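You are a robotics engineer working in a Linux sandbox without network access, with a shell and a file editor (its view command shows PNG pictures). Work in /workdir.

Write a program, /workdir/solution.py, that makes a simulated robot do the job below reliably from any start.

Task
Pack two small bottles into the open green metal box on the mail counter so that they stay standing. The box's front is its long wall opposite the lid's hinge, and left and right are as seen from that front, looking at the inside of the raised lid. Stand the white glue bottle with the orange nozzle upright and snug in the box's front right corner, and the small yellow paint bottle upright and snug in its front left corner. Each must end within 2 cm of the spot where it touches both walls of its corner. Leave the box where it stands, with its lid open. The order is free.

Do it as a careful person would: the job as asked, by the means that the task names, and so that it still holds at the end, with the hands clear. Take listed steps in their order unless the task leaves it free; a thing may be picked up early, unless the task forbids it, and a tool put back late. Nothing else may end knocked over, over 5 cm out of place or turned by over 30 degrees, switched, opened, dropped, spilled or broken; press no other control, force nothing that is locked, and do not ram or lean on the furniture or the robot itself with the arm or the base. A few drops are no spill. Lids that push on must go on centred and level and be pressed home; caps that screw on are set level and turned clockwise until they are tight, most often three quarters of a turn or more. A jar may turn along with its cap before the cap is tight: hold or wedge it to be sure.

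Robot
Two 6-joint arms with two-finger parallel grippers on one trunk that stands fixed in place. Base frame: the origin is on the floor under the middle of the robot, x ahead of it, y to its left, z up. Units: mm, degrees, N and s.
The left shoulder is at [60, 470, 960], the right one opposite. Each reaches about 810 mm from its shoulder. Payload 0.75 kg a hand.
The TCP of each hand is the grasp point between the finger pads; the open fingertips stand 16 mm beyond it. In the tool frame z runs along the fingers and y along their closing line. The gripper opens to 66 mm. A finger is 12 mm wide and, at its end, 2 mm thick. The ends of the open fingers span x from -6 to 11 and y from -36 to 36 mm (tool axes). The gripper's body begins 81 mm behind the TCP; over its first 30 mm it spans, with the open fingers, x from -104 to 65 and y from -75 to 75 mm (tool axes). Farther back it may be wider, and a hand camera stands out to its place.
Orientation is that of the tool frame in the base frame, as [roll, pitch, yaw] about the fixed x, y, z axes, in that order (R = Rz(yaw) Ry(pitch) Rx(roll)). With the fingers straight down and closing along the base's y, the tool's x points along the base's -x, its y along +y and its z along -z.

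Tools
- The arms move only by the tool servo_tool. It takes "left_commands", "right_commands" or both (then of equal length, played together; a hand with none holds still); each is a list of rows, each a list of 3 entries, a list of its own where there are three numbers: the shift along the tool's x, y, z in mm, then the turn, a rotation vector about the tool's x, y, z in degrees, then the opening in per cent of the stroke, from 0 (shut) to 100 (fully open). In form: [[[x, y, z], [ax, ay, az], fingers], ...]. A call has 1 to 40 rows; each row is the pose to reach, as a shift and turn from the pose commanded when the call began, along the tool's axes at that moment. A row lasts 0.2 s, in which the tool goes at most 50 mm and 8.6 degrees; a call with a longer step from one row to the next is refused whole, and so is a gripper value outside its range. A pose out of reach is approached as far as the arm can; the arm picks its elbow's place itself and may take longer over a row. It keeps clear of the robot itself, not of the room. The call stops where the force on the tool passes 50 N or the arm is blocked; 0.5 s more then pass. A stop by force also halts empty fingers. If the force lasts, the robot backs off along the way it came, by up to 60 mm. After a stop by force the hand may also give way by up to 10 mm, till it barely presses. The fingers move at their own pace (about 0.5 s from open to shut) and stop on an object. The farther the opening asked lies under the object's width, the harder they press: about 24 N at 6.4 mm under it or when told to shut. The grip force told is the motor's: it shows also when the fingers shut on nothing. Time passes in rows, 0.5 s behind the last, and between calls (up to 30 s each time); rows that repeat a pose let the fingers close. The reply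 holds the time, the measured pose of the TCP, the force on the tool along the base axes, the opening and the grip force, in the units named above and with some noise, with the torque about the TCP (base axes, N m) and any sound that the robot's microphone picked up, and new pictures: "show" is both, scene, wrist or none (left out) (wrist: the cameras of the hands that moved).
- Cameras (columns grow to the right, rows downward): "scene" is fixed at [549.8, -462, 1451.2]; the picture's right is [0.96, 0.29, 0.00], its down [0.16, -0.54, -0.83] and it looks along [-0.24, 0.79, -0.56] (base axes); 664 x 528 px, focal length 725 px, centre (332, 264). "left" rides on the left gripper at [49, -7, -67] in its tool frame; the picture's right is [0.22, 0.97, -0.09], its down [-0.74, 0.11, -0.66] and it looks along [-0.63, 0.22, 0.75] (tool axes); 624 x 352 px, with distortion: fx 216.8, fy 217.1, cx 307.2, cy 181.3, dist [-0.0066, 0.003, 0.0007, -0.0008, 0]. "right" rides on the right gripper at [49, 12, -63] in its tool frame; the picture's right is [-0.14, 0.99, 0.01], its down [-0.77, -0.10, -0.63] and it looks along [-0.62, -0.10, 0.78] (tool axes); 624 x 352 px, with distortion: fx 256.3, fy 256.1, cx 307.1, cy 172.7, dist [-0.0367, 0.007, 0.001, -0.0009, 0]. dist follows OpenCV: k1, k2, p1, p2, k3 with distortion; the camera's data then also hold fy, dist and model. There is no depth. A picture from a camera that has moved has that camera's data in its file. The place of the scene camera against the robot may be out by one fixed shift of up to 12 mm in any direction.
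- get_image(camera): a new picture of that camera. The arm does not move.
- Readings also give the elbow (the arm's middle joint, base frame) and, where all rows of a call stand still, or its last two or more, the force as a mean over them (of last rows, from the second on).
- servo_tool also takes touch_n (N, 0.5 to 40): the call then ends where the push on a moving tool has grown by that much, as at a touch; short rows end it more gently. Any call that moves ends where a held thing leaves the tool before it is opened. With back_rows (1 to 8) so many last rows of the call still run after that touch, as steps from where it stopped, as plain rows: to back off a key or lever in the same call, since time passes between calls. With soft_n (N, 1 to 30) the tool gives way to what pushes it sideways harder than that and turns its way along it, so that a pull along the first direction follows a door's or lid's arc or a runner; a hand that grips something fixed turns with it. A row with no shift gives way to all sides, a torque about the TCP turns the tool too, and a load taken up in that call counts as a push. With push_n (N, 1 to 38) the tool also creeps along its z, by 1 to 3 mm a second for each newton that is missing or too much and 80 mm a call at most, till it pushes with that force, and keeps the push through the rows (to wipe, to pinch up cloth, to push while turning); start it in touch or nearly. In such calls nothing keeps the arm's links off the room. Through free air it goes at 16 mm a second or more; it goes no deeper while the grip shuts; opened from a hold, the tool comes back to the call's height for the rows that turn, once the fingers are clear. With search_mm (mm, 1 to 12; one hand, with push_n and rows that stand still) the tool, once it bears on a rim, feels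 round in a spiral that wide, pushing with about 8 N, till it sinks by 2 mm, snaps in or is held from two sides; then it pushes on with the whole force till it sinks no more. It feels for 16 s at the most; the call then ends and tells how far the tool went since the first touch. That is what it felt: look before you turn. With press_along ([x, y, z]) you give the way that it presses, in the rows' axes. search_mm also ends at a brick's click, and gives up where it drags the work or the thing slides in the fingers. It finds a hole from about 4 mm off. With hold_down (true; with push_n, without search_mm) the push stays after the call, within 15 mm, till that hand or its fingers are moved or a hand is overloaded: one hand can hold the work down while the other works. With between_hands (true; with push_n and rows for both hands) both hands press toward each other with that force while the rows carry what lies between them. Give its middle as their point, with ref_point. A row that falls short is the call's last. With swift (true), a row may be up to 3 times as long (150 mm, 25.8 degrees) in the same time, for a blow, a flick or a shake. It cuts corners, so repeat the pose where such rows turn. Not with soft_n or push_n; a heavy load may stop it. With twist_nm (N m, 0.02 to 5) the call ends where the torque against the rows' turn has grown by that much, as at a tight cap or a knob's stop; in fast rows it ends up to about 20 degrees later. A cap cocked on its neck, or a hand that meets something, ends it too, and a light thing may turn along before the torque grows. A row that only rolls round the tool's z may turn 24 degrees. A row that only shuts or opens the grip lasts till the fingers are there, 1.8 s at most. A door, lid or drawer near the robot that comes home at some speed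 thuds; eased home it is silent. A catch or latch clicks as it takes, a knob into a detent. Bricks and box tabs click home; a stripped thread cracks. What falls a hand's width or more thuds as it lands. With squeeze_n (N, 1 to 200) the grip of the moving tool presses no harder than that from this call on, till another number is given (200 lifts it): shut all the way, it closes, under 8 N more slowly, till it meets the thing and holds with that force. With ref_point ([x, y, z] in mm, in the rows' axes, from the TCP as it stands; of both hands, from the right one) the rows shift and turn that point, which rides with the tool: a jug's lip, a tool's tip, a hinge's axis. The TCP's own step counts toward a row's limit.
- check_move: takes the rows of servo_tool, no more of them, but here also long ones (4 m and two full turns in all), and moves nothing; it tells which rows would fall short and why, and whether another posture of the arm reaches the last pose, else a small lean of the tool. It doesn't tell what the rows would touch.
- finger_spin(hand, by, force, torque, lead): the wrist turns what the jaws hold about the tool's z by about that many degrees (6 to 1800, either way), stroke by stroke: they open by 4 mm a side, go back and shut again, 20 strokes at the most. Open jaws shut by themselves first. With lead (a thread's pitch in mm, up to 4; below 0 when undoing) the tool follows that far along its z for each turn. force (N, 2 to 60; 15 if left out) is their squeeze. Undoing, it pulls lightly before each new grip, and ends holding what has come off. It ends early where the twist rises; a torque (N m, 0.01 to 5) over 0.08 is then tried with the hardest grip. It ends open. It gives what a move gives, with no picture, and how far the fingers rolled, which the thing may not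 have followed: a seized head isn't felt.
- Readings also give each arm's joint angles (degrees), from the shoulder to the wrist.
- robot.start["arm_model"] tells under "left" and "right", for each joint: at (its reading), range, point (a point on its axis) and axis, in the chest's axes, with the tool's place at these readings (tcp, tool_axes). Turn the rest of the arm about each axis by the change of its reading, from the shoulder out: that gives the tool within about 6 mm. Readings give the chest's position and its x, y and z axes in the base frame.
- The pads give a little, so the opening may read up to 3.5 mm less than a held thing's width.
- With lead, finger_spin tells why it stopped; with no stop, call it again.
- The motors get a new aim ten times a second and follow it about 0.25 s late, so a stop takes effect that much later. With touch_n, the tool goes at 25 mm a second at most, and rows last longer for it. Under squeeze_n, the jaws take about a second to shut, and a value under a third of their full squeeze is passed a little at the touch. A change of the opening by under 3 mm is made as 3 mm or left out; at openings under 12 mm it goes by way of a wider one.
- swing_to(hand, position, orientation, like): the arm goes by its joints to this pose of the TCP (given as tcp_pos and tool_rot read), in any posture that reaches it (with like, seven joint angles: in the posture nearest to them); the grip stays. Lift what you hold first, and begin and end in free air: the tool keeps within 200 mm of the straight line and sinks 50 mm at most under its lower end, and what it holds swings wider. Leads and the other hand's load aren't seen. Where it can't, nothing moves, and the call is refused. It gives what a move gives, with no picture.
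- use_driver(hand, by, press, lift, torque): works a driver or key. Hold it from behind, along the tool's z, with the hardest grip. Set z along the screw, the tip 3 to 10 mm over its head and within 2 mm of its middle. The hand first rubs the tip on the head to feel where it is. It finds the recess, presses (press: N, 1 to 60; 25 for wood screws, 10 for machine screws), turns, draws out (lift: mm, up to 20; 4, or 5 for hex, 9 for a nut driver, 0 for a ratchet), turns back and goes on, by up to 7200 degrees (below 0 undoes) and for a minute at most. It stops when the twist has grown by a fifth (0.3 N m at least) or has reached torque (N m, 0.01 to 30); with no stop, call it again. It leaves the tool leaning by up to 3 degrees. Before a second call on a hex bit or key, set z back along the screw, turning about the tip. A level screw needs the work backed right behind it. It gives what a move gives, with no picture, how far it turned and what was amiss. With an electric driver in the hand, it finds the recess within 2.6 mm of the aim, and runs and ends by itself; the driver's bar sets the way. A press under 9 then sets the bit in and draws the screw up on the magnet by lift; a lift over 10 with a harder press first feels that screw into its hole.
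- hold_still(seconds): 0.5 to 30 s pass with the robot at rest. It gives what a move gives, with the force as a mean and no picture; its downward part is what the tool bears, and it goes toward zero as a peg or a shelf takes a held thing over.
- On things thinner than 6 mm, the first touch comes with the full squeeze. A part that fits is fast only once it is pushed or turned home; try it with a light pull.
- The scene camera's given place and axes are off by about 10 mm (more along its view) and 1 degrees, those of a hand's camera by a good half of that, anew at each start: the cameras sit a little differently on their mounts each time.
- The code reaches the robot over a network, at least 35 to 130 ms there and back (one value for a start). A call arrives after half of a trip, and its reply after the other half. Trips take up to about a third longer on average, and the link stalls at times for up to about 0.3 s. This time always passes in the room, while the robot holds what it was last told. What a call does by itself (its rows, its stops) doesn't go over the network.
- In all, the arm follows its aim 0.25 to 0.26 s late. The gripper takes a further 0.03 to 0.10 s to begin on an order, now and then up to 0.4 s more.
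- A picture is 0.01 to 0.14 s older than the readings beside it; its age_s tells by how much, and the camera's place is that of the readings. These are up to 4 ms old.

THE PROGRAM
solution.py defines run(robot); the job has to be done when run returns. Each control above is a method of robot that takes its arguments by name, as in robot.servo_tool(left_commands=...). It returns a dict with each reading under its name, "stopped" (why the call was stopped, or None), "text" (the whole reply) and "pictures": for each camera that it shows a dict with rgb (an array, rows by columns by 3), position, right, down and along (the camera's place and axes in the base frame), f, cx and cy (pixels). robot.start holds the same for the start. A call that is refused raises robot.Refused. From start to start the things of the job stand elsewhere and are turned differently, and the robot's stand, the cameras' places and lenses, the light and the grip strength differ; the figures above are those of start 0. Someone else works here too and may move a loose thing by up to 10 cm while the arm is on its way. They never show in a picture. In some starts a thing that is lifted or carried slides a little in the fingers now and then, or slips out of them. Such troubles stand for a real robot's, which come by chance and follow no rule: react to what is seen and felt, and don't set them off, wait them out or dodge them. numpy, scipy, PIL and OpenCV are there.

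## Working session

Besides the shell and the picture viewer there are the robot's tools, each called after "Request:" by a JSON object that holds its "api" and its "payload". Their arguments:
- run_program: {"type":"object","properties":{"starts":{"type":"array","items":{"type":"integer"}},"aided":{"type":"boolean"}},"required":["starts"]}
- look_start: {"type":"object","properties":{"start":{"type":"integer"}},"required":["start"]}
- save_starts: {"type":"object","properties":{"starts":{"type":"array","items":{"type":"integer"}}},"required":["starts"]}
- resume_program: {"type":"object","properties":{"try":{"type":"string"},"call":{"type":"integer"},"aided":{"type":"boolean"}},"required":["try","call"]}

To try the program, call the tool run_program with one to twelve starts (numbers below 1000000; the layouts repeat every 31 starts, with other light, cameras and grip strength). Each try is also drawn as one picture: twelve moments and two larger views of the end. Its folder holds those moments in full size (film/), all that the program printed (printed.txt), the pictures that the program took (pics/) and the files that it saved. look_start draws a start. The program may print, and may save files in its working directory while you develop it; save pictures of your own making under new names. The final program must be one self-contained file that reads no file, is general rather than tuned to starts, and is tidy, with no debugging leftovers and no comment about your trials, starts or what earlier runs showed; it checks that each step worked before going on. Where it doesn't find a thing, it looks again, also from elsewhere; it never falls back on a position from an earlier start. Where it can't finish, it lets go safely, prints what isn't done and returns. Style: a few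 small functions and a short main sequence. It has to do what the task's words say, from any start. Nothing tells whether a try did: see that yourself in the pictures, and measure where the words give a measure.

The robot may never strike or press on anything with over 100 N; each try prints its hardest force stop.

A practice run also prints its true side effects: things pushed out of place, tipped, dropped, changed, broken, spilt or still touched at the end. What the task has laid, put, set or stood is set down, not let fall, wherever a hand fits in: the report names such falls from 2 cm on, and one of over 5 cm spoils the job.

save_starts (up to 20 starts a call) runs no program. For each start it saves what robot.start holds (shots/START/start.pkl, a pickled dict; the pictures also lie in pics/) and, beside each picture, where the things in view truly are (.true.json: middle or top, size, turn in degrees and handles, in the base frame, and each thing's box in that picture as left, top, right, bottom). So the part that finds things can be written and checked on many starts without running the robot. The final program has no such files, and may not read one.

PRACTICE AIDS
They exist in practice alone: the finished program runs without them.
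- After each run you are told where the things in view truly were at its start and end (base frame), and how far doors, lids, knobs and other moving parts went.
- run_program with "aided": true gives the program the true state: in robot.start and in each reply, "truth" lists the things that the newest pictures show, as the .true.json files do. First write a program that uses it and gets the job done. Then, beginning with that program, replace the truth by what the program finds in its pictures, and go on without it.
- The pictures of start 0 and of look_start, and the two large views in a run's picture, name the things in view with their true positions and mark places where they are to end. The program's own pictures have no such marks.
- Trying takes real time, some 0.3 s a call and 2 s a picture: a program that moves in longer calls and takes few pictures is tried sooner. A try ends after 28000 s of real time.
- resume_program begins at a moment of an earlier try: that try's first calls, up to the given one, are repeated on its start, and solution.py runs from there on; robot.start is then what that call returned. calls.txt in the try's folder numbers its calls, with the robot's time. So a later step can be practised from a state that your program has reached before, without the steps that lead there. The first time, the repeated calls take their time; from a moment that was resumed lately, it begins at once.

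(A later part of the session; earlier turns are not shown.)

View /workdir/dev/m0.png

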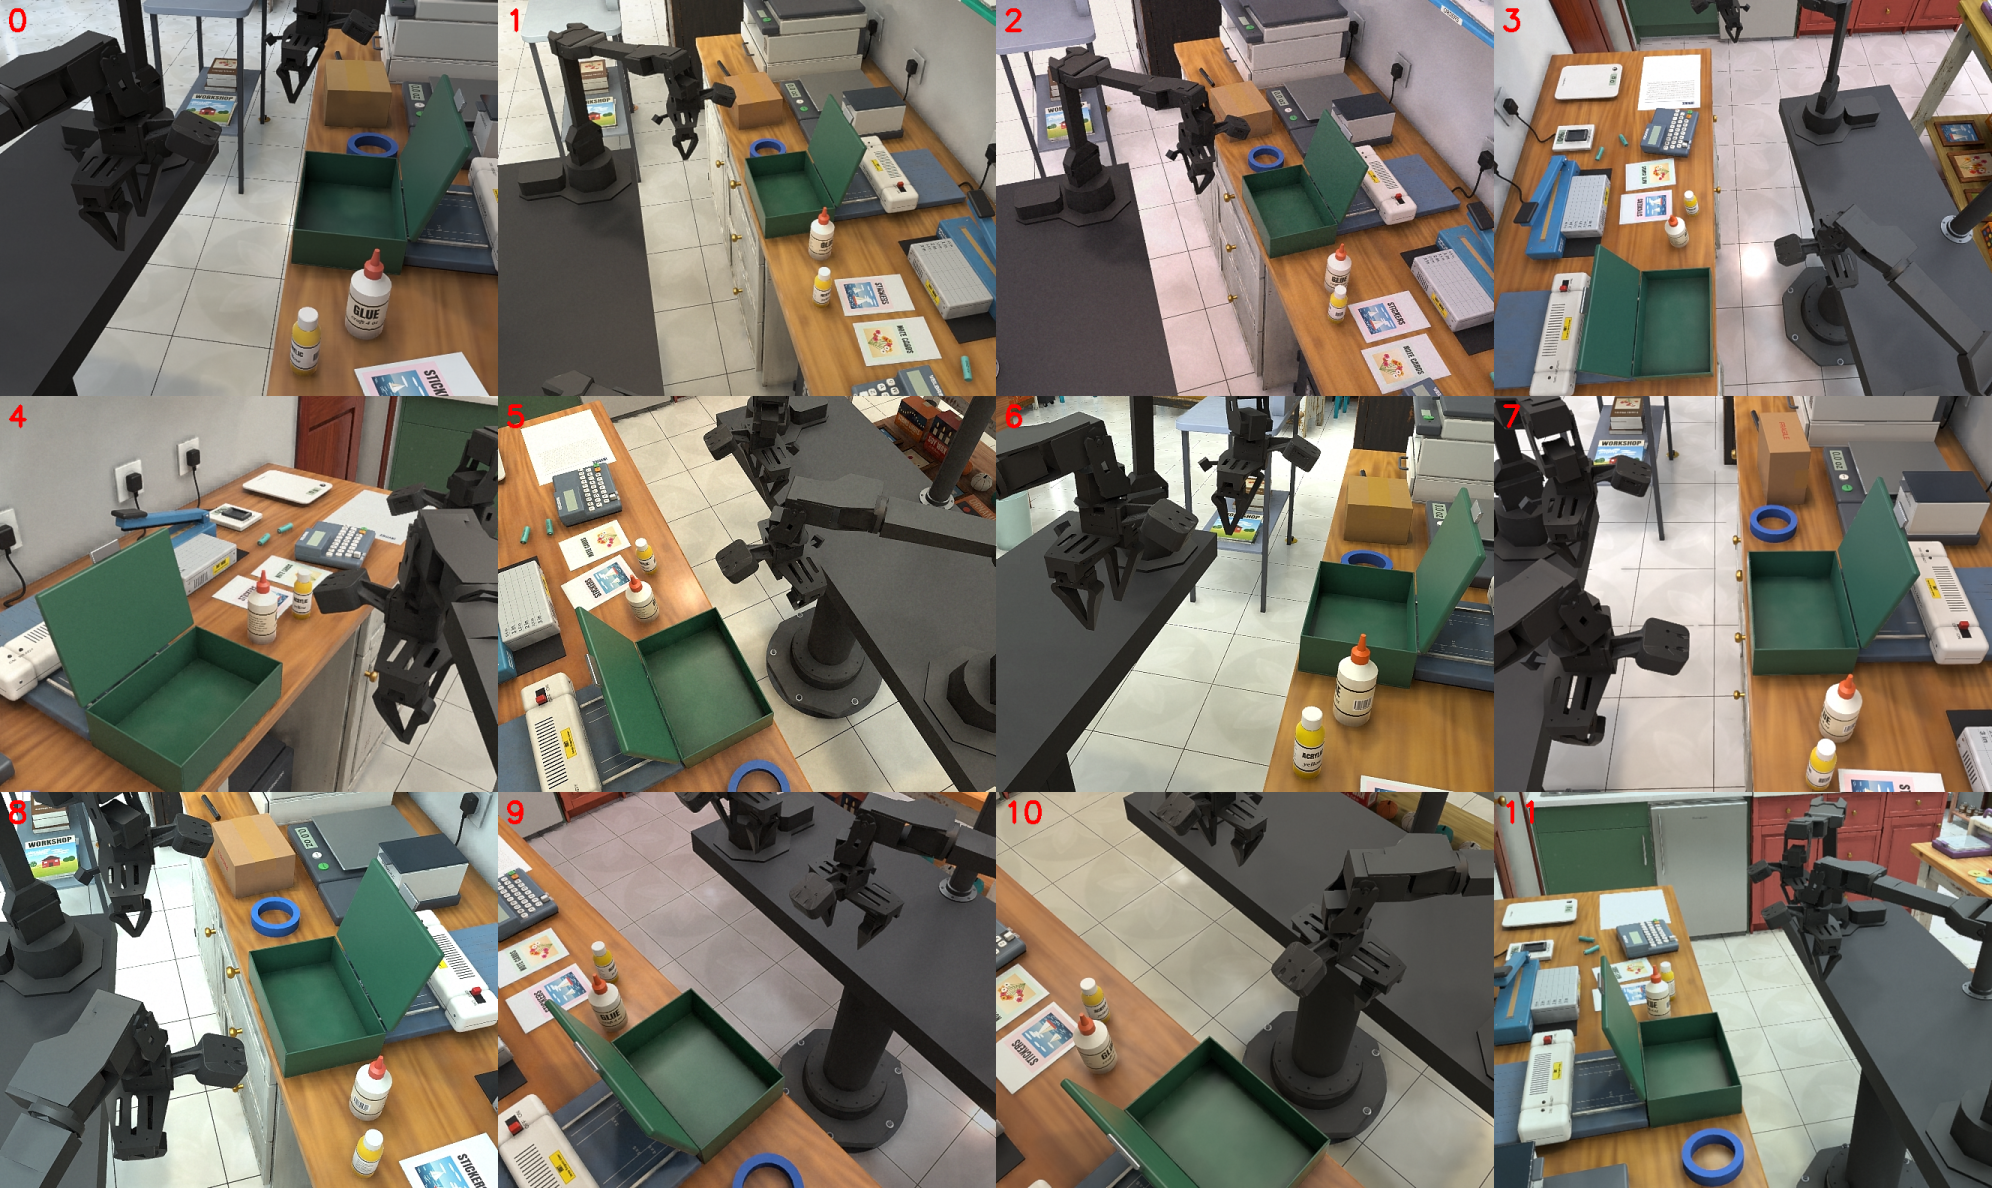

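View /workdir/dev/m1.png

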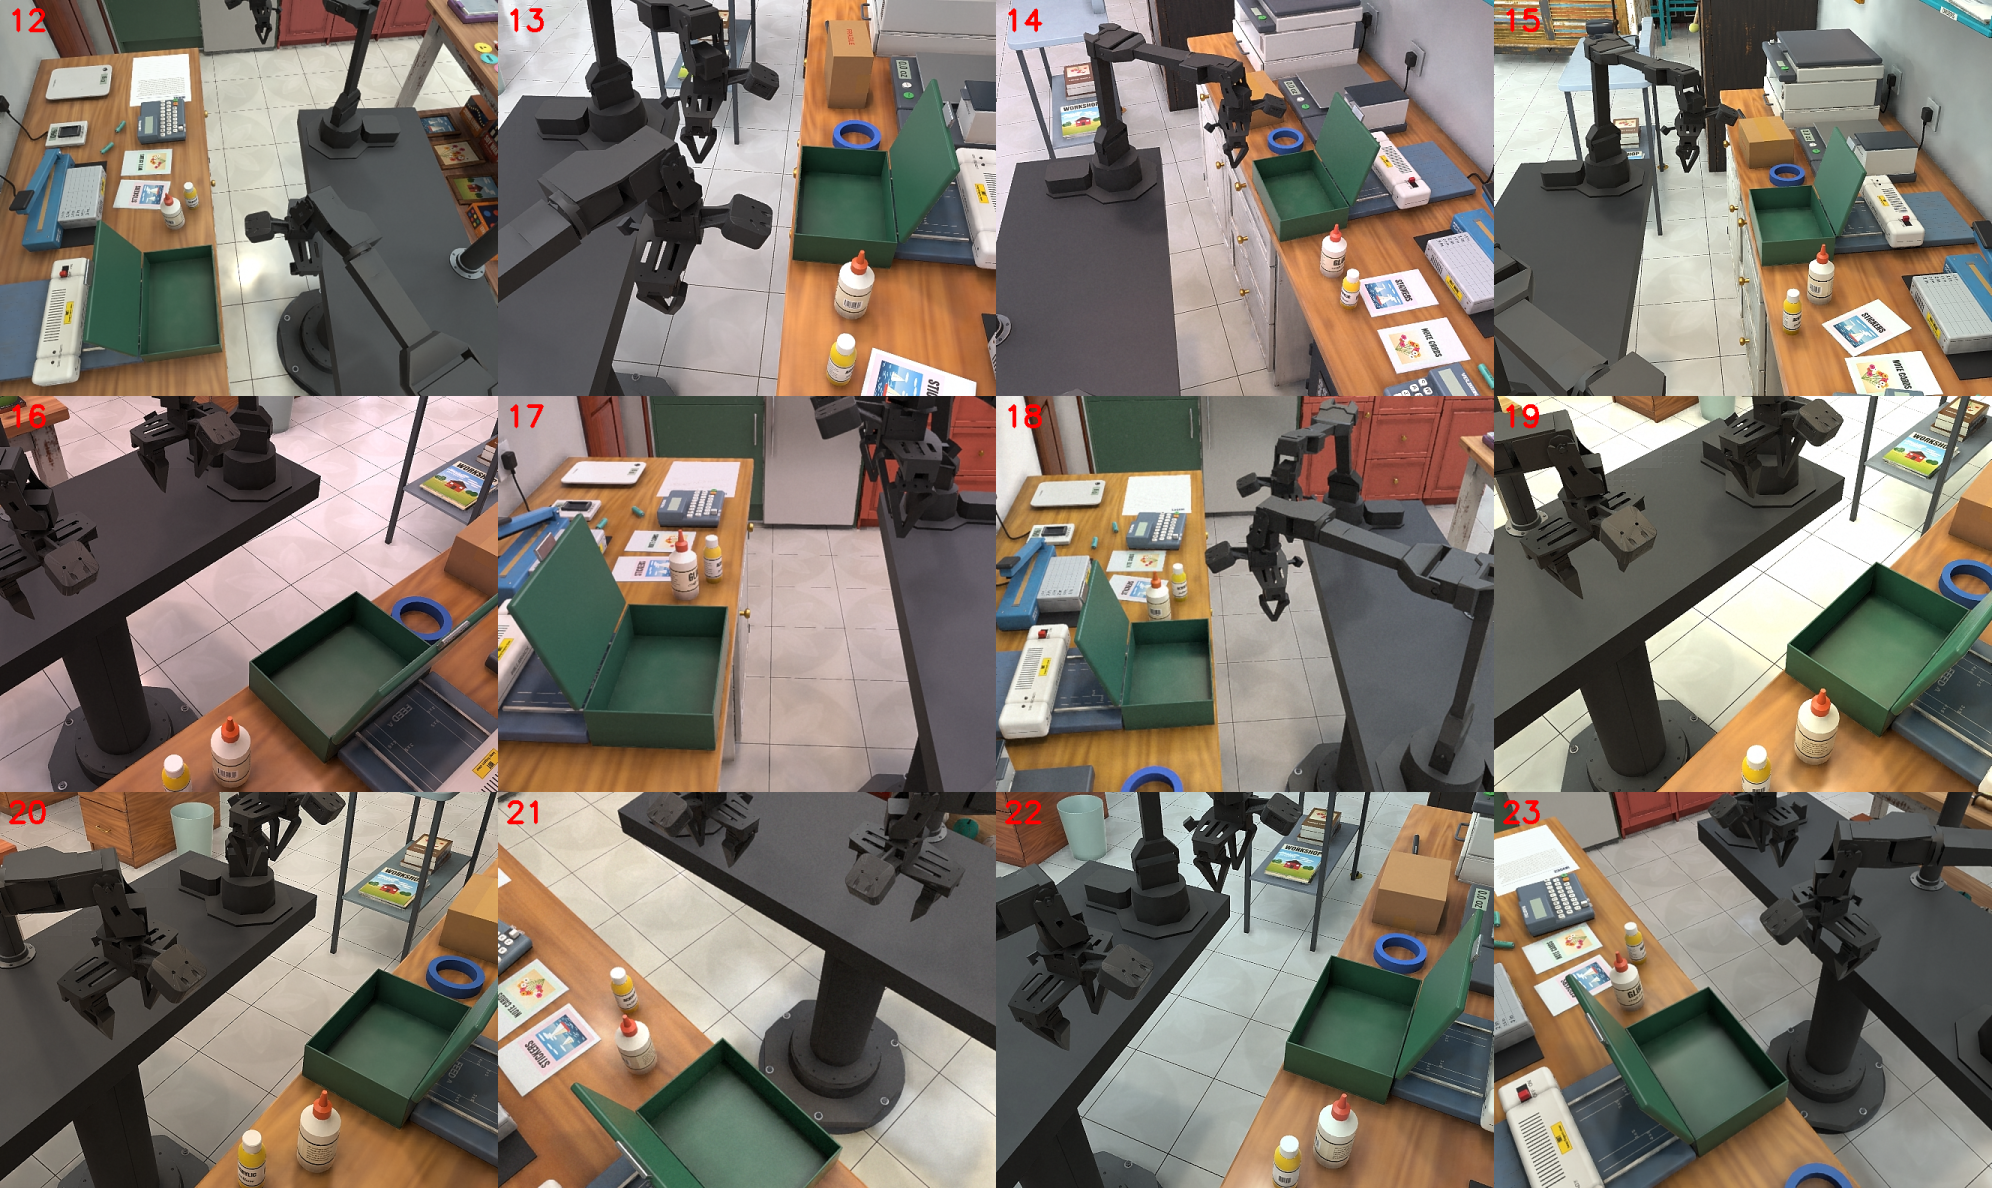

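View /workdir/dev/m2.png

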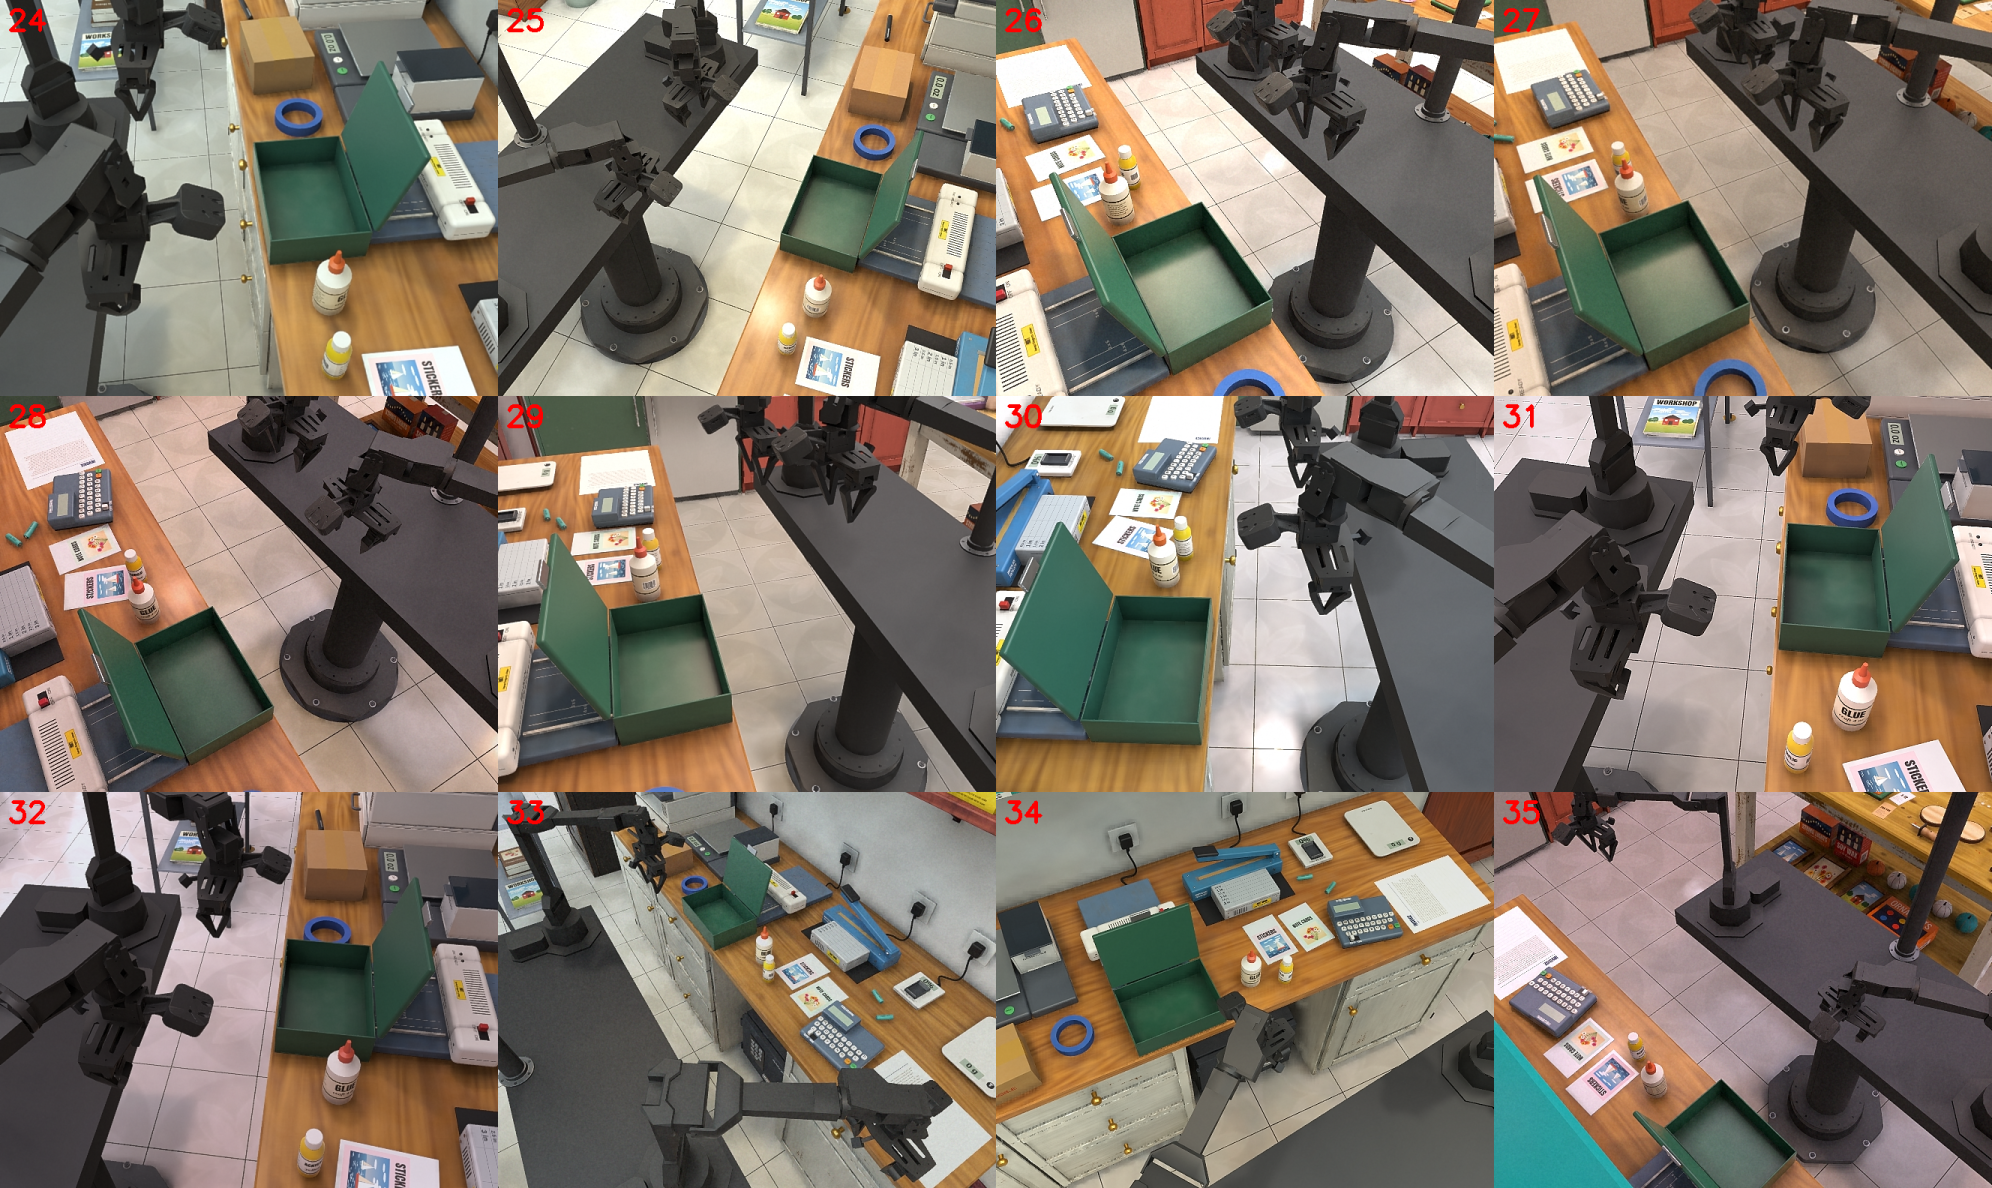

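```bash
cd /workdir; cat > dev/z.py <<'E'
import pickle,cv2,numpy as np
def L(s): return pickle.load(open(f'shots/{s}/start.pkl','rb'))['pictures']
a=L(0)['scene']['rgb'][320:520,360:560,::-1]; b=L(6)['scene']['rgb'][310:510,360:560,::-1]
top=np.hstack([cv2.resize(x,(624,624),interpolation=cv2.INTER_CUBIC) for x in (a,b)])
rows=[np.hstack([L(s)[c]['rgb'][::-1,::-1,::-1] for c in('left','right')]) for s in (6,11)]
cv2.imwrite('dev/v.png',np.vstack([top]+rows))
for s in range(0,12):
    d=pickle.load(open(f'shots/{s}/start.pkl','rb'))
    from scipy.spatial.transform import Rotation as Ro
    for c in('left','right'):
        p=d['pictures'][c]; R=Ro.from_euler('xyz',d[c+'_tool_rot'],degrees=True).as_matrix()
        print(s,c,(R.T@(p['position']-d[c+'_tcp_pos'])).round(1),(R.T@p['along']).round(2),(R.T@p['right']).round(2),p['f'],p['cx'],p['cy'],p['dist'][:2],p['rgb'].shape)
E
python3 dev/z.py
```

```text
0 left [ 48.4  -5.7 -67.9] [-0.63  0.22  0.75] [ 0.22  0.97 -0.09] 216.8 307.2 181.3 [-0.0066  0.003 ] (352, 624, 3)
0 right [ 50.2  12.4 -62.9] [-0.62 -0.1   0.78] [-0.15  0.99  0.01] 256.3 307.1 172.7 [-0.0367  0.007 ] (352, 624, 3)
1 left [ 49.8 -14.6 -65.5] [-0.53  0.14  0.84] [ 0.23  0.97 -0.02] 241.5 323.0 176.0 [-0.0252  0.0071] (352, 624, 3)
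1 right [ 54.   13.5 -66.2] [-0.51 -0.15  0.85] [-0.34  0.94 -0.04] 266.6 303.4 180.1 [-0.038   0.0111] (352, 624, 3)
2 left [ 49.   -5.8 -64.6] [-0.62  0.14  0.77] [0.3  0.95 0.07] 244.6 300.7 167.4 [ 0.0198 -0.0038] (352, 624, 3)
2 right [ 50.6   9.4 -62.1] [-0.64 -0.11  0.76] [-0.16  0.99  0.01] 259.4 311.7 166.6 [-0.0086  0.0135] (352, 624, 3)
3 left [ 49.4 -18.3 -66.1] [-0.61  0.1   0.79] [0.18 0.98 0.01] 254.0 318.6 177.1 [-0.0061 -0.012 ] (352, 624, 3)
3 right [ 47.9  12.6 -62.3] [-0.63 -0.2   0.75] [-0.27  0.96  0.03] 265.4 318.8 183.8 [-0.028   0.0098] (352, 624, 3)
4 left [ 45.9  -9.7 -63. ] [-0.53  0.16  0.83] [ 0.24  0.97 -0.03] 262.2 321.5 172.9 [-0.0298 -0.0101] (352, 624, 3)
4 right [ 47.4  13.1 -64.3] [-0.62 -0.14  0.77] [-0.21  0.98  0.01] 253.0 313.3 175.4 [-0.0526  0.0168] (352, 624, 3)
5 left [ 47.5 -13.9 -64.7] [-0.53  0.16  0.83] [ 0.27  0.96 -0.02] 256.5 306.7 173.9 [-0.0241  0.0056] (352, 624, 3)
5 right [ 51.2  16.6 -63.4] [-0.51 -0.1   0.85] [-0.22  0.98 -0.01] 254.9 309.2 181.6 [-0.0159 -0.0125] (352, 624, 3)
6 left [ 44.4 -15.5 -63.2] [-0.53  0.17  0.83] [ 0.29  0.96 -0.02] 278.4 309.3 178.7 [-0.0073 -0.0235] (352, 624, 3)
6 right [ 54.   12.3 -66.3] [-0.6  -0.2   0.77] [-0.2   0.97  0.09] 211.7 308.5 172.1 [-0.0418  0.018 ] (352, 624, 3)
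7 left [ 54.   -5.6 -62.9] [-0.62  0.19  0.76] [0.34 0.94 0.04] 237.4 302.8 180.1 [ 0.0025 -0.004 ] (352, 624, 3)
7 right [ 50.2  14.9 -66. ] [-0.52 -0.13  0.84] [-0.22  0.98  0.02] 259.7 303.9 165.4 [-0.0393  0.0056] (352, 624, 3)
8 left [ 46.9  -7.1 -65.3] [-0.54  0.14  0.83] [0.25 0.97 0.  ] 273.4 294.0 183.0 [-0.008  -0.0183] (352, 624, 3)
8 right [ 52.1  17.6 -65.2] [-0.59 -0.11  0.8 ] [-0.26  0.96 -0.06] 214.3 330.7 182.7 [-0.0131  0.0121] (352, 624, 3)
9 left [ 51.5  -7.  -66.1] [-0.62  0.13  0.78] [0.23 0.97 0.01] 238.0 304.8 179.0 [ 0.0194 -0.0042] (352, 624, 3)
9 right [ 48.6  14.  -61. ] [-0.64 -0.17  0.75] [-0.23  0.97  0.02] 231.0 302.1 173.1 [-0.0312  0.028 ] (352, 624, 3)
10 left [ 52.7 -11.7 -67.9] [-0.52  0.18  0.84] [ 0.29  0.96 -0.03] 241.9 316.6 172.0 [-0.0513  0.0284] (352, 624, 3)
10 right [ 49.1  16.9 -66.8] [-0.55 -0.19  0.81] [-0.27  0.96  0.04] 265.9 317.0 183.1 [-0.0025 -0.0087] (352, 624, 3)
11 left [ 50.5  -6.7 -61.8] [-0.59  0.14  0.8 ] [0.26 0.97 0.01] 254.9 310.7 178.1 [-0.0522  0.0154] (352, 624, 3)
11 right [ 55.1   9.4 -64.8] [-0.51 -0.15  0.85] [-0.2   0.98  0.05] 261.5 299.9 169.9 [-0.0526  0.0149] (352, 624, 3)
```

View /workdir/dev/v.png

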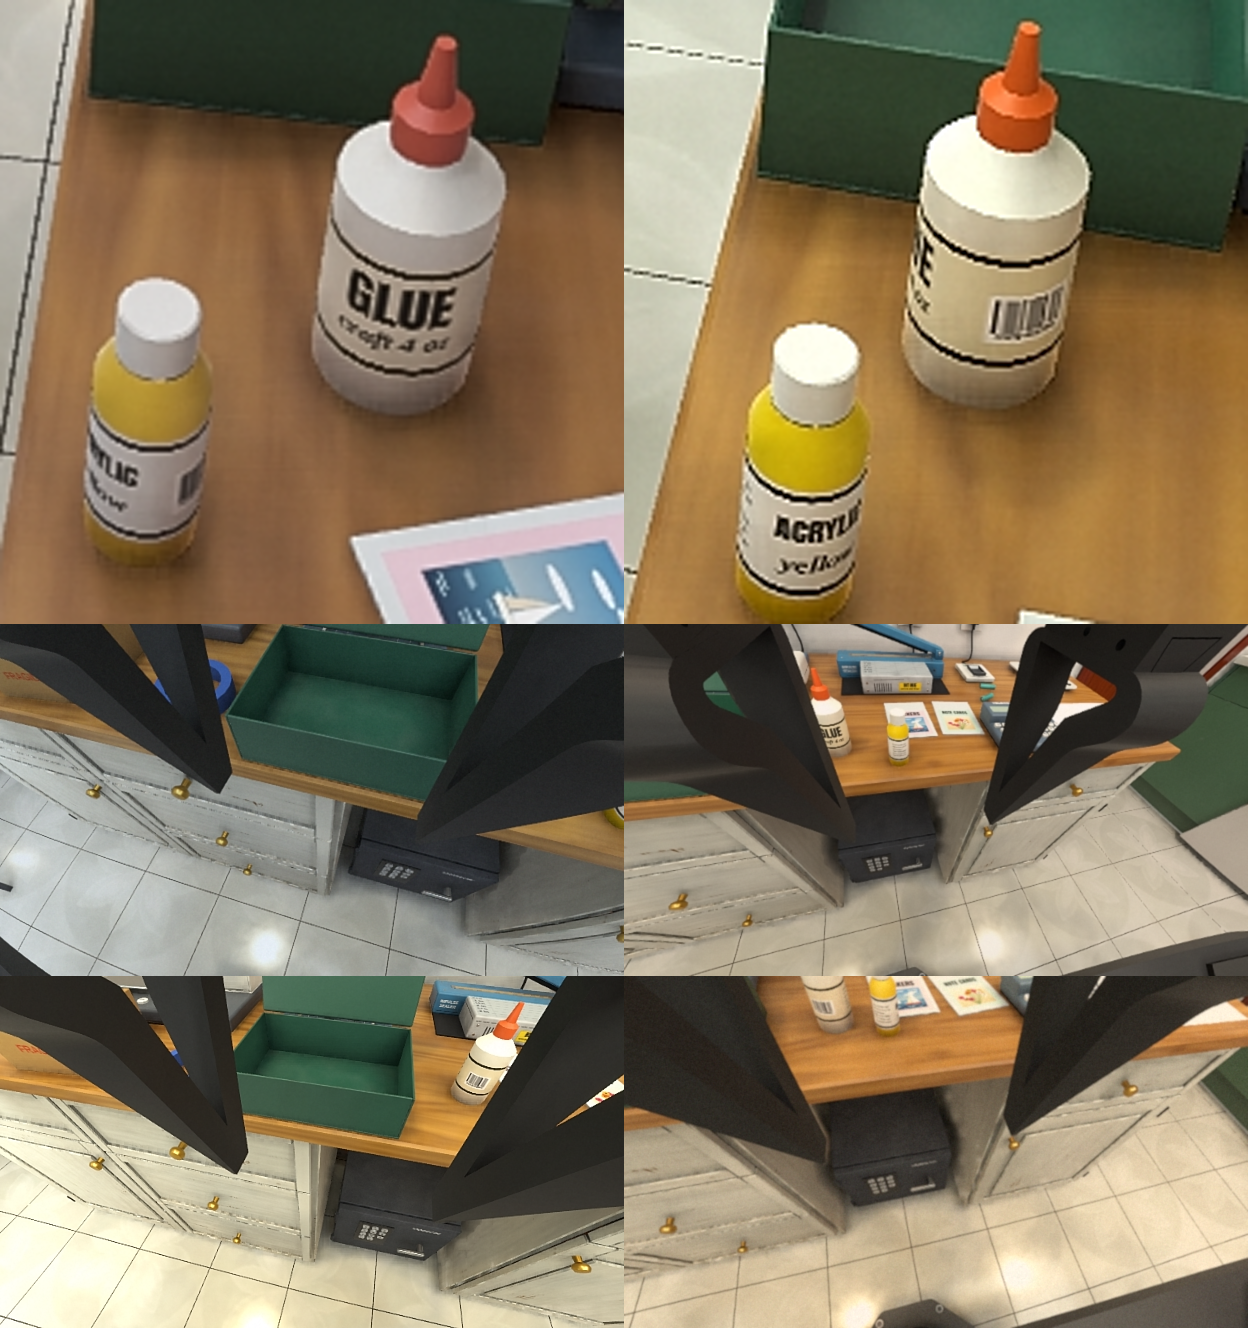

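```bash
cd /workdir; cat > dev/exp1.py <<'E'
import pickle, numpy as np
from scipy.spatial.transform import Rotation as Ro
SH={'left':np.array([60,470,960.]),'right':np.array([60,-470,960.])}
LOG=[]
def ori(yaw,tilt):
    a,t=np.radians([yaw,tilt])
    z=np.array([np.sin(t)*np.cos(a),np.sin(t)*np.sin(a),-np.cos(t)]); y=np.array([-np.sin(a),np.cos(a),0])
    return np.column_stack([np.cross(y,z),y,z])
def radial(h,p): return np.degrees(np.arctan2(p[1]-SH[h][1],p[0]-SH[h][0]))
class Arm:
    def __init__(s,robot,h): s.r=robot; s.h=h; s.last=robot.start; s.g=100
    def pose(s): return np.array(s.last[s.h+'_tcp_pos']),Ro.from_euler('xyz',s.last[s.h+'_tool_rot'],degrees=True).as_matrix()
    def call(s,rows,tag,**k):
        s.last=s.r.servo_tool(**{s.h+'_commands':rows},**k); LOG.append((tag,s.h,s.last))
        L=s.last;h=s.h
        print(tag,L['clock'],L[h+'_tcp_pos'],L[h+'_tool_rot'],'F',L[h+'_contact_force'],'gap',L[h+'_finger_gap'],L[h+'_grasp_force'],L['stopped'])
        for t in L.get('truth',[]) if 'show' in k else []:
            if 'bottle' in t['name']: print('      ',t['name'],t['centre'],t['tilt'])
    def go(s,p,R,tag,step=25,**k):
        p0,R0=s.pose(); d=R0.T@(np.array(p)-p0); w=Ro.from_matrix(R0.T@R).as_rotvec(degrees=True)
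        n=int(max(np.linalg.norm(d)/step,np.linalg.norm(w)/5))+2
        u=(1-np.cos(np.pi*np.arange(1,n+1)/n))/2
        s.call([[list(d*x),list(w*x),s.g] for x in u],tag,**k)
        p1,R1=s.pose(); print('      err',(p1-p).round(1),Ro.from_matrix(R.T@R1).as_rotvec(degrees=True).round(1))
    def grip(s,g,**k):
        s.g=g; s.call([[[0,0,0],[0,0,0],g]]*3,'grip',**k)
def run(robot):
    T={t['name']:t for t in robot.start['truth']}
    L,Rr=Arm(robot,'left'),Arm(robot,'right')
    try:
        Rr.go([330,-450,1100],ori(0,0),'park')
        b=T['cash box inside']; a=np.radians(b['yaw']+90); ex=np.array([np.cos(a),np.sin(a),0]); ey=np.array([-np.sin(a),np.cos(a),0]); c=np.array(b['top'])
        up=np.array([0,0,1.])
        p=c-ex*130+up*220; L.go(p,ori(radial('left',p),15),'view',show='both')
        p=c-ex*130+up*200-ey*100; L.go(p,ori(radial('left',p),30),'view',show='both')
        for name,hg,r,side in(('glue bottle',106,26,-1),('acrylic paint bottle',88,17.5,1)):
            t=T[name]; g=np.array([*t['centre'][:2],t['foot_top_z'][0]+hg])
            R=ori(radial('left',g),40)
            L.go(g-R[:,2]*100,R,'pre100',show='both')
            L.go(g-R[:,2]*50,R,'pre50',show='both')
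            L.go(g,R,'at',step=10)
            L.go(g,R,'at',step=10,show='both')
            L.grip(0,show='both')
            L.go(g+up*90,R,'lift',step=15,show='both')
            q=c-ex*(79-r-8)+side*ey*(114-r-8)+up*hg; R=ori(radial('left',q),40)
            q2=q+ex*15-side*ey*15
            L.go(q2+up*90,R,'over',show='both')
            L.go(q2+up*25,R,'in',step=10,show='both')
            L.go(q+up*12,R,'corner',step=10,show='both')
            for dz in (6,2,-2,-5): L.go(q+up*dz,R,'down%d'%dz,step=10,show='wrist')
            L.grip(65,show='both')
            L.go(q-R[:,2]*60+up*40,R,'back',step=15,show='both')
            L.g=100
            L.go([*(q-R[:,2]*80)[:2],c[2]+220],R,'back2',show='both')
        print(L.last['text'])
    finally:
        pickle.dump(LOG,open('log.pkl','wb'))
E
cp dev/exp1.py solution.py
```

```text
(no output)
```

Request:
{"api": "run_program", "payload": {"starts": [0], "aided": true}}

```text
start 0: the program ran to its end; ended at 61 s after 35 calls; force stops 0; side effects: none; picture: runs/003_start0/film.png
truly, at the start (base frame, mm): glue bottle middle [570.0, 72.0, 926.0], turned 0.0 degrees; cash box inside top [516.0, 300.0, 859.0], turned -83.0 degrees; acrylic paint bottle middle [503.0, -16.0, 905.0], turned -46.0 degrees; cash box middle [516.0, 300.0, 891.0], turned -83.0 degrees; cash box lid middle [628.0, 313.0, 1009.0], turned to 105.0 degrees (shut 0.0, open 105.0); tape roll middle [534.0, 548.0, 868.0], turned -39.0 degrees; outgoing parcel middle [471.0, 748.0, 901.0], turned -79.0 degrees; postage print key middle [626.0, 691.0, 892.0], slid to -0.0 (shut 0.0, open 3.0); sticker pack middle [656.0, -16.0, 857.0], turned -63.0 degrees; pouch laminator middle [781.0, 341.0, 893.0], turned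 -83.0 degrees; postage zero key middle [621.0, 735.0, 892.0], slid to -0.0 (shut 0.0, open 3.0); note card pack middle [671.0, -146.0, 857.0], turned -80.0 degrees
truly, at the end (base frame, mm): glue bottle middle [408.0, 398.0, 929.0], turned 26.0 degrees; cash box inside top [482.0, 318.0, 859.0], turned -79.0 degrees; acrylic paint bottle middle [457.0, 379.0, 910.0], turned -11.0 degrees; cash box lid middle [593.0, 339.0, 1009.0], turned to 105.0 degrees (shut 0.0, open 105.0); cash box middle [482.0, 318.0, 891.0], turned -79.0 degrees; tape roll middle [534.0, 548.0, 868.0], turned -39.0 degrees; label maker print key middle [580.0, -397.0, 883.0], slid to -0.0 (shut 0.0, open 3.0); label maker clear key middle [578.0, -378.0, 883.0], slid to -0.0 (shut 0.0, open 3.0); label maker M key middle [578.0, -356.0, 883.0], slid to -0.0 (shut 0.0, open 3.0); label maker N key middle [576.0, -339.0, 883.0], slid to -0.0 (shut 0.0, open 3.0); label maker L key middle [601.0, -383.0, 883.0], slid to -0.0 (shut 0.0, open 3.0); label maker K key middle [599.0, -365.0, 883.0], slid to -0.0 (shut 0.0, open 3.0); label maker J key middle [597.0, -348.0, 883.0], slid to -0.0 (shut 0.0, open 3.0); label maker H key middle [595.0, -330.0, 883.0], slid to -0.0 (shut 0.0, open 3.0); label maker P key middle [622.0, -392.0, 883.0], slid to -0.0 (shut 0.0, open 3.0); label maker O key middle [620.0, -374.0, 883.0], slid to -0.0 (shut 0.0, open 3.0)
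truly, parts that move: cash box lid turns from 0 (shut) to 105 (open) degrees: 105 at the start, 105 to 105 on the way, 105 at the end; postage print key slides from 0 (shut) to 3 (open) mm: -0 at the start, -0 to -0 on the way, -0 at the end; postage zero key slides from 0 (shut) to 3 (open) mm: -0 at the start, -0 to -0 on the way, -0 at the end; label maker G key slides from 0 (shut) to 3 (open) mm: -0 at the start, -0 to -0 on the way, -0 at the end; label maker U key slides from 0 (shut) to 3 (open) mm: -0 at the start, -0 to -0 on the way, -0 at the end; label maker print key slides from 0 (shut) to 3 (open) mm: -0 at the start, -0 to -0 on the way, -0 at the end; label maker clear key slides from 0 (shut) to 3 (open) mm: -0 at the start, -0 to -0 on the way, -0 at the end; label maker M key slides from 0 (shut) to 3 (open) mm: -0 at the start, -0 to -0 on the way, -0 at the end
 None
       glue bottle [413.0, 398.0, 929.0] 0
       acrylic paint bottle [456.0, 376.0, 920.0] 21
      err [-0.5 -0.6 -2.2] [-0.  -0.   0.2]
down6 53.0 [451.0, 381.3, 953.5] [179.6, 39.8, 166.9] F [1.1, -0.4, 7.9] gap 31.2 24.7 None
       glue bottle [412.0, 399.0, 929.0] 0
       acrylic paint bottle [456.0, 377.0, 917.0] 21
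      err [-1.1 -0.   0.5] [-0.2  0.2  0.3]
down2 54.0 [451.6, 381.1, 948.5] [-179.7, 40.0, 167.6] F [1.8, -1.7, 8.0] gap 31.2 24.2 None
       glue bottle [411.0, 399.0, 929.0] 0
       acrylic paint bottle [456.0, 377.0, 912.0] 21
      err [-0.5 -0.2 -0.5] [ 0.1 -0.  -0.3]
down-2 55.0 [453.2, 380.8, 947.1] [-179.6, 40.3, 167.7] F [-0.5, -0.8, 11.6] gap 31.2 23.2 None
       glue bottle [411.0, 399.0, 929.0] 0
       acrylic paint bottle [458.0, 376.0, 910.0] 21
      err [ 1.1 -0.5  2.1] [ 0.1 -0.3 -0.3]
down-5 56.0 [454.0, 381.0, 946.9] [179.9, 40.9, 166.9] F [-2.4, -0.7, 12.9] gap 31.2 24.0 None
       glue bottle [411.0, 399.0, 929.0] 0
       acrylic paint bottle [459.0, 376.0, 910.0] 22
      err [ 1.9 -0.3  4.9] [ 0.1 -0.9  0.3]
grip 57.5 [452.5, 381.2, 940.1] [180.0, 39.8, 167.0] F [-1.1, -0.9, 3.4] gap 43.2 0.0 None
       glue bottle [411.0, 399.0, 929.0] 0
       acrylic paint bottle [459.0, 379.0, 910.0] 23
back 59.7 [412.9, 391.7, 1016.8] [179.8, 37.5, 167.4] F [3.5, 0.5, -10.2] gap 43.2 0.1 None
       glue bottle [408.0, 398.0, 929.0] 0
       acrylic paint bottle [457.0, 379.0, 910.0] 23
      err [ -1.6   1.9 -16.2] [-0.3  2.5 -0.1]
back2 61.1 [402.4, 392.2, 1078.5] [-179.9, 40.1, 167.4] F [3.0, 0.7, -8.8] gap 65.9 0.0 None
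       glue bottle [408.0, 398.0, 929.0] 0
       acrylic paint bottle [457.0, 379.0, 910.0] 23
      err [ 0.4 -0.5 -0.5] [ 0.  -0.1 -0.1]
clock: 61.1
left_tcp_pos: [402.4, 392.2, 1078.5]
left_tool_rot: [-179.9, 40.1, 167.4]
left_contact_force: [3.0, 0.7, -8.8]
left_wrist_torque: [-0.19, -0.36, -0.03]
left_finger_gap: 65.9
left_grasp_force: 0.0
left_joint angles: [12.8, -25.7, 0.0, 120.5, -0.1, 45.1, 0.2]
left_elbow: [-15.1, 487.1, 1256.0]
right_tcp_pos: [331.7, -451.9, 1094.6]
right_tool_rot: [178.8, -0.9, 179.9]
right_contact_force: [2.6, 1.0, 2.3]
right_wrist_torque: [-0.1, 0.29, -0.01]
right_finger_gap: 65.9
right_grasp_force: 0.2
right_joint angles: [2.9, -15.6, 0.0, 100.0, 1.2, 96.5, 3.1]
right_elbow: [36.9, -471.1, 1265.0]
left joints allow a turn about the tool's z of: [170.0, -170.0]
chest position: [0.0, 0.2, 960.0]
chest axes: [[1.0, 0.0, 0.0], [0.0, 1.0, 0.0], [0.0, 0.0, 1.0]]
```

View /workdir/runs/003_start0/film.png

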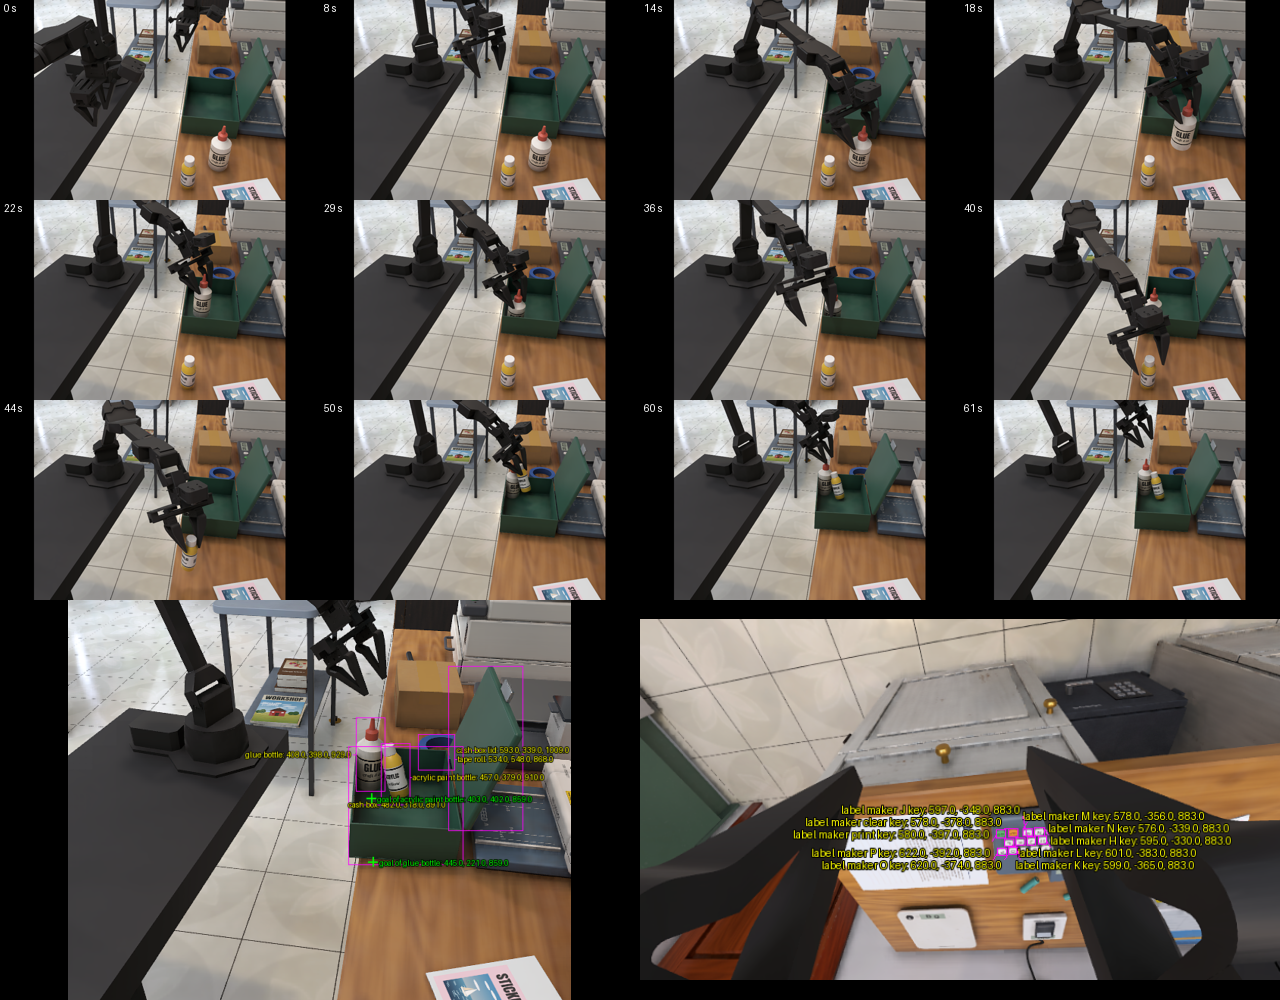

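```bash
cd /workdir; ls runs/003_start0; head -90 runs/003_start0/printed.txt | cut -c1-150 | sed 's/acrylic paint bottle/P/; s/glue bottle/G/' | awk '/^ /{printf "%s", $0; next}{printf "\n%s",$0}' | tr -s ' '
```

```text
calls.txt
film
film.png
log.pkl
pics
printed.txt
solution.py

park 4.4 [331.8, -451.6, 1094.4] [179.0, -0.9, 180.0] F [10.3, 1.3, 2.4] gap 65.9 0.0 None err [ 1.8 -1.6 -5.6] [-1. 0.9 0. ]
view 6.6 [389.0, 284.3, 1072.1] [179.9, 13.7, 150.8] F [13.4, -6.8, 5.6] gap 65.9 0.1 None G [570.0, 72.0, 926.0] 0 P [503.0, -16.0, 905.0] 0 err [ 2. 0.1 -6.9] [-0.2 1.3 -0.4]
view 8.4 [396.0, 186.0, 1072.7] [179.2, 31.7, 139.3] F [0.9, -0.1, 7.2] gap 65.9 0.1 None G [570.0, 72.0, 926.0] 0 P [503.0, -16.0, 905.0] 0 err [-3.2 1.1 13.7] [-0.5 -1.7 0.5]
pre100 10.4 [515.1, 110.3, 1032.2] [179.8, 39.1, 141.5] F [-14.7, 9.8, -3.0] gap 65.9 0.1 None G [570.0, 72.0, 926.0] 0 P [503.0, -16.0, 905.0] 0 err [-4.2 -1.2 -6.4] [0.1 0.9 0.4]
pre50 11.6 [544.9, 90.9, 999.6] [-179.8, 40.0, 142.2] F [-16.5, 11.6, -1.9] gap 65.9 0.1 None G [570.0, 72.0, 926.0] 0 P [503.0, -16.0, 905.0] 0 err [ 0.2 -0.9 -0.7] [ 0.1 -0. -0.1]
at 13.4 [571.0, 72.5, 962.0] [-179.7, 39.9, 142.3] F [-17.9, 12.2, -1.5] gap 65.9 0.0 None err [1. 0.5 0. ] [ 0.1 0.1 -0.2]
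at 14.4 [572.0, 71.9, 963.1] [-179.9, 40.1, 142.2] F [-6.5, 5.4, 0.6] gap 65.9 0.0 None G [570.0, 72.0, 926.0] 0 P [503.0, -16.0, 905.0] 0 err [ 2. -0.1 1.1] [-0. -0.1 -0.1]
grip 15.8 [573.0, 71.6, 964.2] [179.8, 40.5, 141.8] F [-7.5, 5.0, 1.7] gap 45.9 22.7 None G [572.0, 73.0, 926.0] 1 P [503.0, -16.0, 905.0] 0
lift 17.9 [571.0, 72.9, 1040.2] [179.9, 38.8, 142.3] F [-14.4, 12.2, -9.8] gap 45.4 21.5 None G [570.0, 76.0, 1002.0] 2 P [503.0, -16.0, 905.0] 0 err [ 1. 0.9 -11.8] [-0.3 1.2 -0.2]
over 20.3 [495.5, 228.9, 1048.7] [-179.3, 39.2, 148.9] F [15.6, -9.3, 2.2] gap 45.4 21.3 None G [494.0, 231.0, 1011.0] 3 P [503.0, -16.0, 905.0] 0 err [ 1.4 -2.9 -6.3] [ 0.6 0.8 -0.1]
in 22.4 [494.4, 233.5, 1007.9] [180.0, 42.4, 149.1] F [1.1, 0.6, 6.5] gap 45.4 21.7 None G [494.0, 233.0, 970.0] 4 P [503.0, -16.0, 905.0] 0 err [ 0.3 1.7 17.9] [-0.2 -2.4 -0.2]
corner 24.0 [481.8, 215.6, 977.4] [179.6, 40.1, 148.9] F [-1.6, 2.1, 2.4] gap 45.3 22.0 None G [481.0, 217.0, 940.0] 2 P [503.0, -16.0, 905.0] 0 err [0.7 0.5 0.4] [-0.5 -0.1 -0.1]
down6 25.0 [480.0, 214.3, 971.4] [180.0, 39.9, 148.6] F [0.7, -1.2, 6.3] gap 45.3 21.5 None G [479.0, 215.0, 934.0] 2 P [503.0, -16.0, 905.0] 0 err [-1.1 -0.8 0.4] [0.1 0.1 0.2]
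down2 26.0 [481.1, 213.6, 967.3] [179.9, 40.0, 148.4] F [0.1, -1.9, 7.4] gap 45.3 21.3 None G [480.0, 214.0, 930.0] 2 P [503.0, -16.0, 905.0] 0 err [ 0. -1.5 0.3] [ 0.2 -0. 0.3]
down-2 27.0 [482.4, 213.5, 967.3] [-179.8, 40.7, 148.7] F [3.4, -4.5, 11.1] gap 45.1 21.2 None G [481.0, 214.0, 930.0] 2 P [503.0, -16.0, 905.0] 0 err [ 1.3 -1.6 4.3] [ 0.3 -0.7 0.1]
down-5 28.1 [483.4, 213.0, 967.3] [-179.8, 41.5, 148.7] F [6.5, -5.7, 14.2] gap 45.1 21.1 None G [482.0, 213.0, 930.0] 3 P [503.0, -16.0, 905.0] 0 err [ 2.3 -2.1 7.3] [ 0.3 -1.5 0.1]
grip 29.3 [483.4, 213.0, 967.3] [-179.9, 41.5, 148.9] F [3.4, -3.9, 13.3] gap 45.4 10.4 None G [482.0, 213.0, 930.0] 2 P [503.0, -16.0, 905.0] 0
back 31.5 [454.3, 233.9, 999.9] [179.9, 35.9, 148.9] F [3.6, -1.3, 2.7] gap 42.2 0.1 stopped in row 6 (left hand): the held thing left the tool; the c G [470.0, 219.0, 929.0] 0 P [503.0, -16.0, 905.0] 0 err [ 6.2 -1.2 -51.1] [-0.2 4.1 -0.1]
back2 33.1 [439.8, 241.8, 1065.7] [-180.0, 38.4, 149.1] F [3.0, 0.0, -8.4] gap 65.9 0.0 None G [470.0, 219.0, 929.0] 0 P [503.0, -16.0, 905.0] 0 err [ 2.7 0.1 -13.3] [-0.2 1.6 -0.2]
pre100 35.7 [458.0, 33.8, 1040.3] [178.9, 41.8, 131.6] F [-11.9, 15.6, -5.2] gap 65.9 0.1 None G [470.0, 219.0, 929.0] 0 P [503.0, -16.0, 905.0] 0 err [-1.7 2.3 19.7] [-0.6 -1.8 0.5]
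pre50 37.1 [478.8, 7.3, 981.1] [179.9, 39.6, 132.3] F [-14.5, 15.1, -2.1] gap 65.9 0.1 None G [470.0, 219.0, 929.0] 0 P [503.0, -16.0, 905.0] 0 err [-2.5 -0.5 -1.2] [-0.1 0.4 0. ]
at 39.1 [503.6, -17.5, 944.0] [-179.9, 39.8, 132.3] F [-16.4, 16.2, -0.9] gap 65.9 0.1 None err [ 0.6 -1.5 0. ] [0.1 0.2 0. ]
at 40.1 [504.9, -18.3, 943.9] [-180.0, 40.3, 132.2] F [6.0, -6.2, 5.2] gap 65.9 0.1 None G [470.0, 219.0, 929.0] 0 P [503.0, -16.0, 905.0] 0 err [ 1.9 -2.3 -0.1] [ 0.1 -0.3 0.1]
grip 41.6 [504.9, -18.0, 943.2] [179.9, 40.3, 132.1] F [0.7, -1.1, 3.0] gap 31.4 23.8 None G [470.0, 219.0, 929.0] 0 P [503.0, -16.0, 905.0] 0
lift 43.8 [503.4, -15.8, 1006.1] [-179.8, 37.8, 132.6] F [-1.2, 1.2, -9.3] gap 31.4 24.1 None G [470.0, 219.0, 929.0] 0 P [501.0, -12.0, 968.0] 3
```

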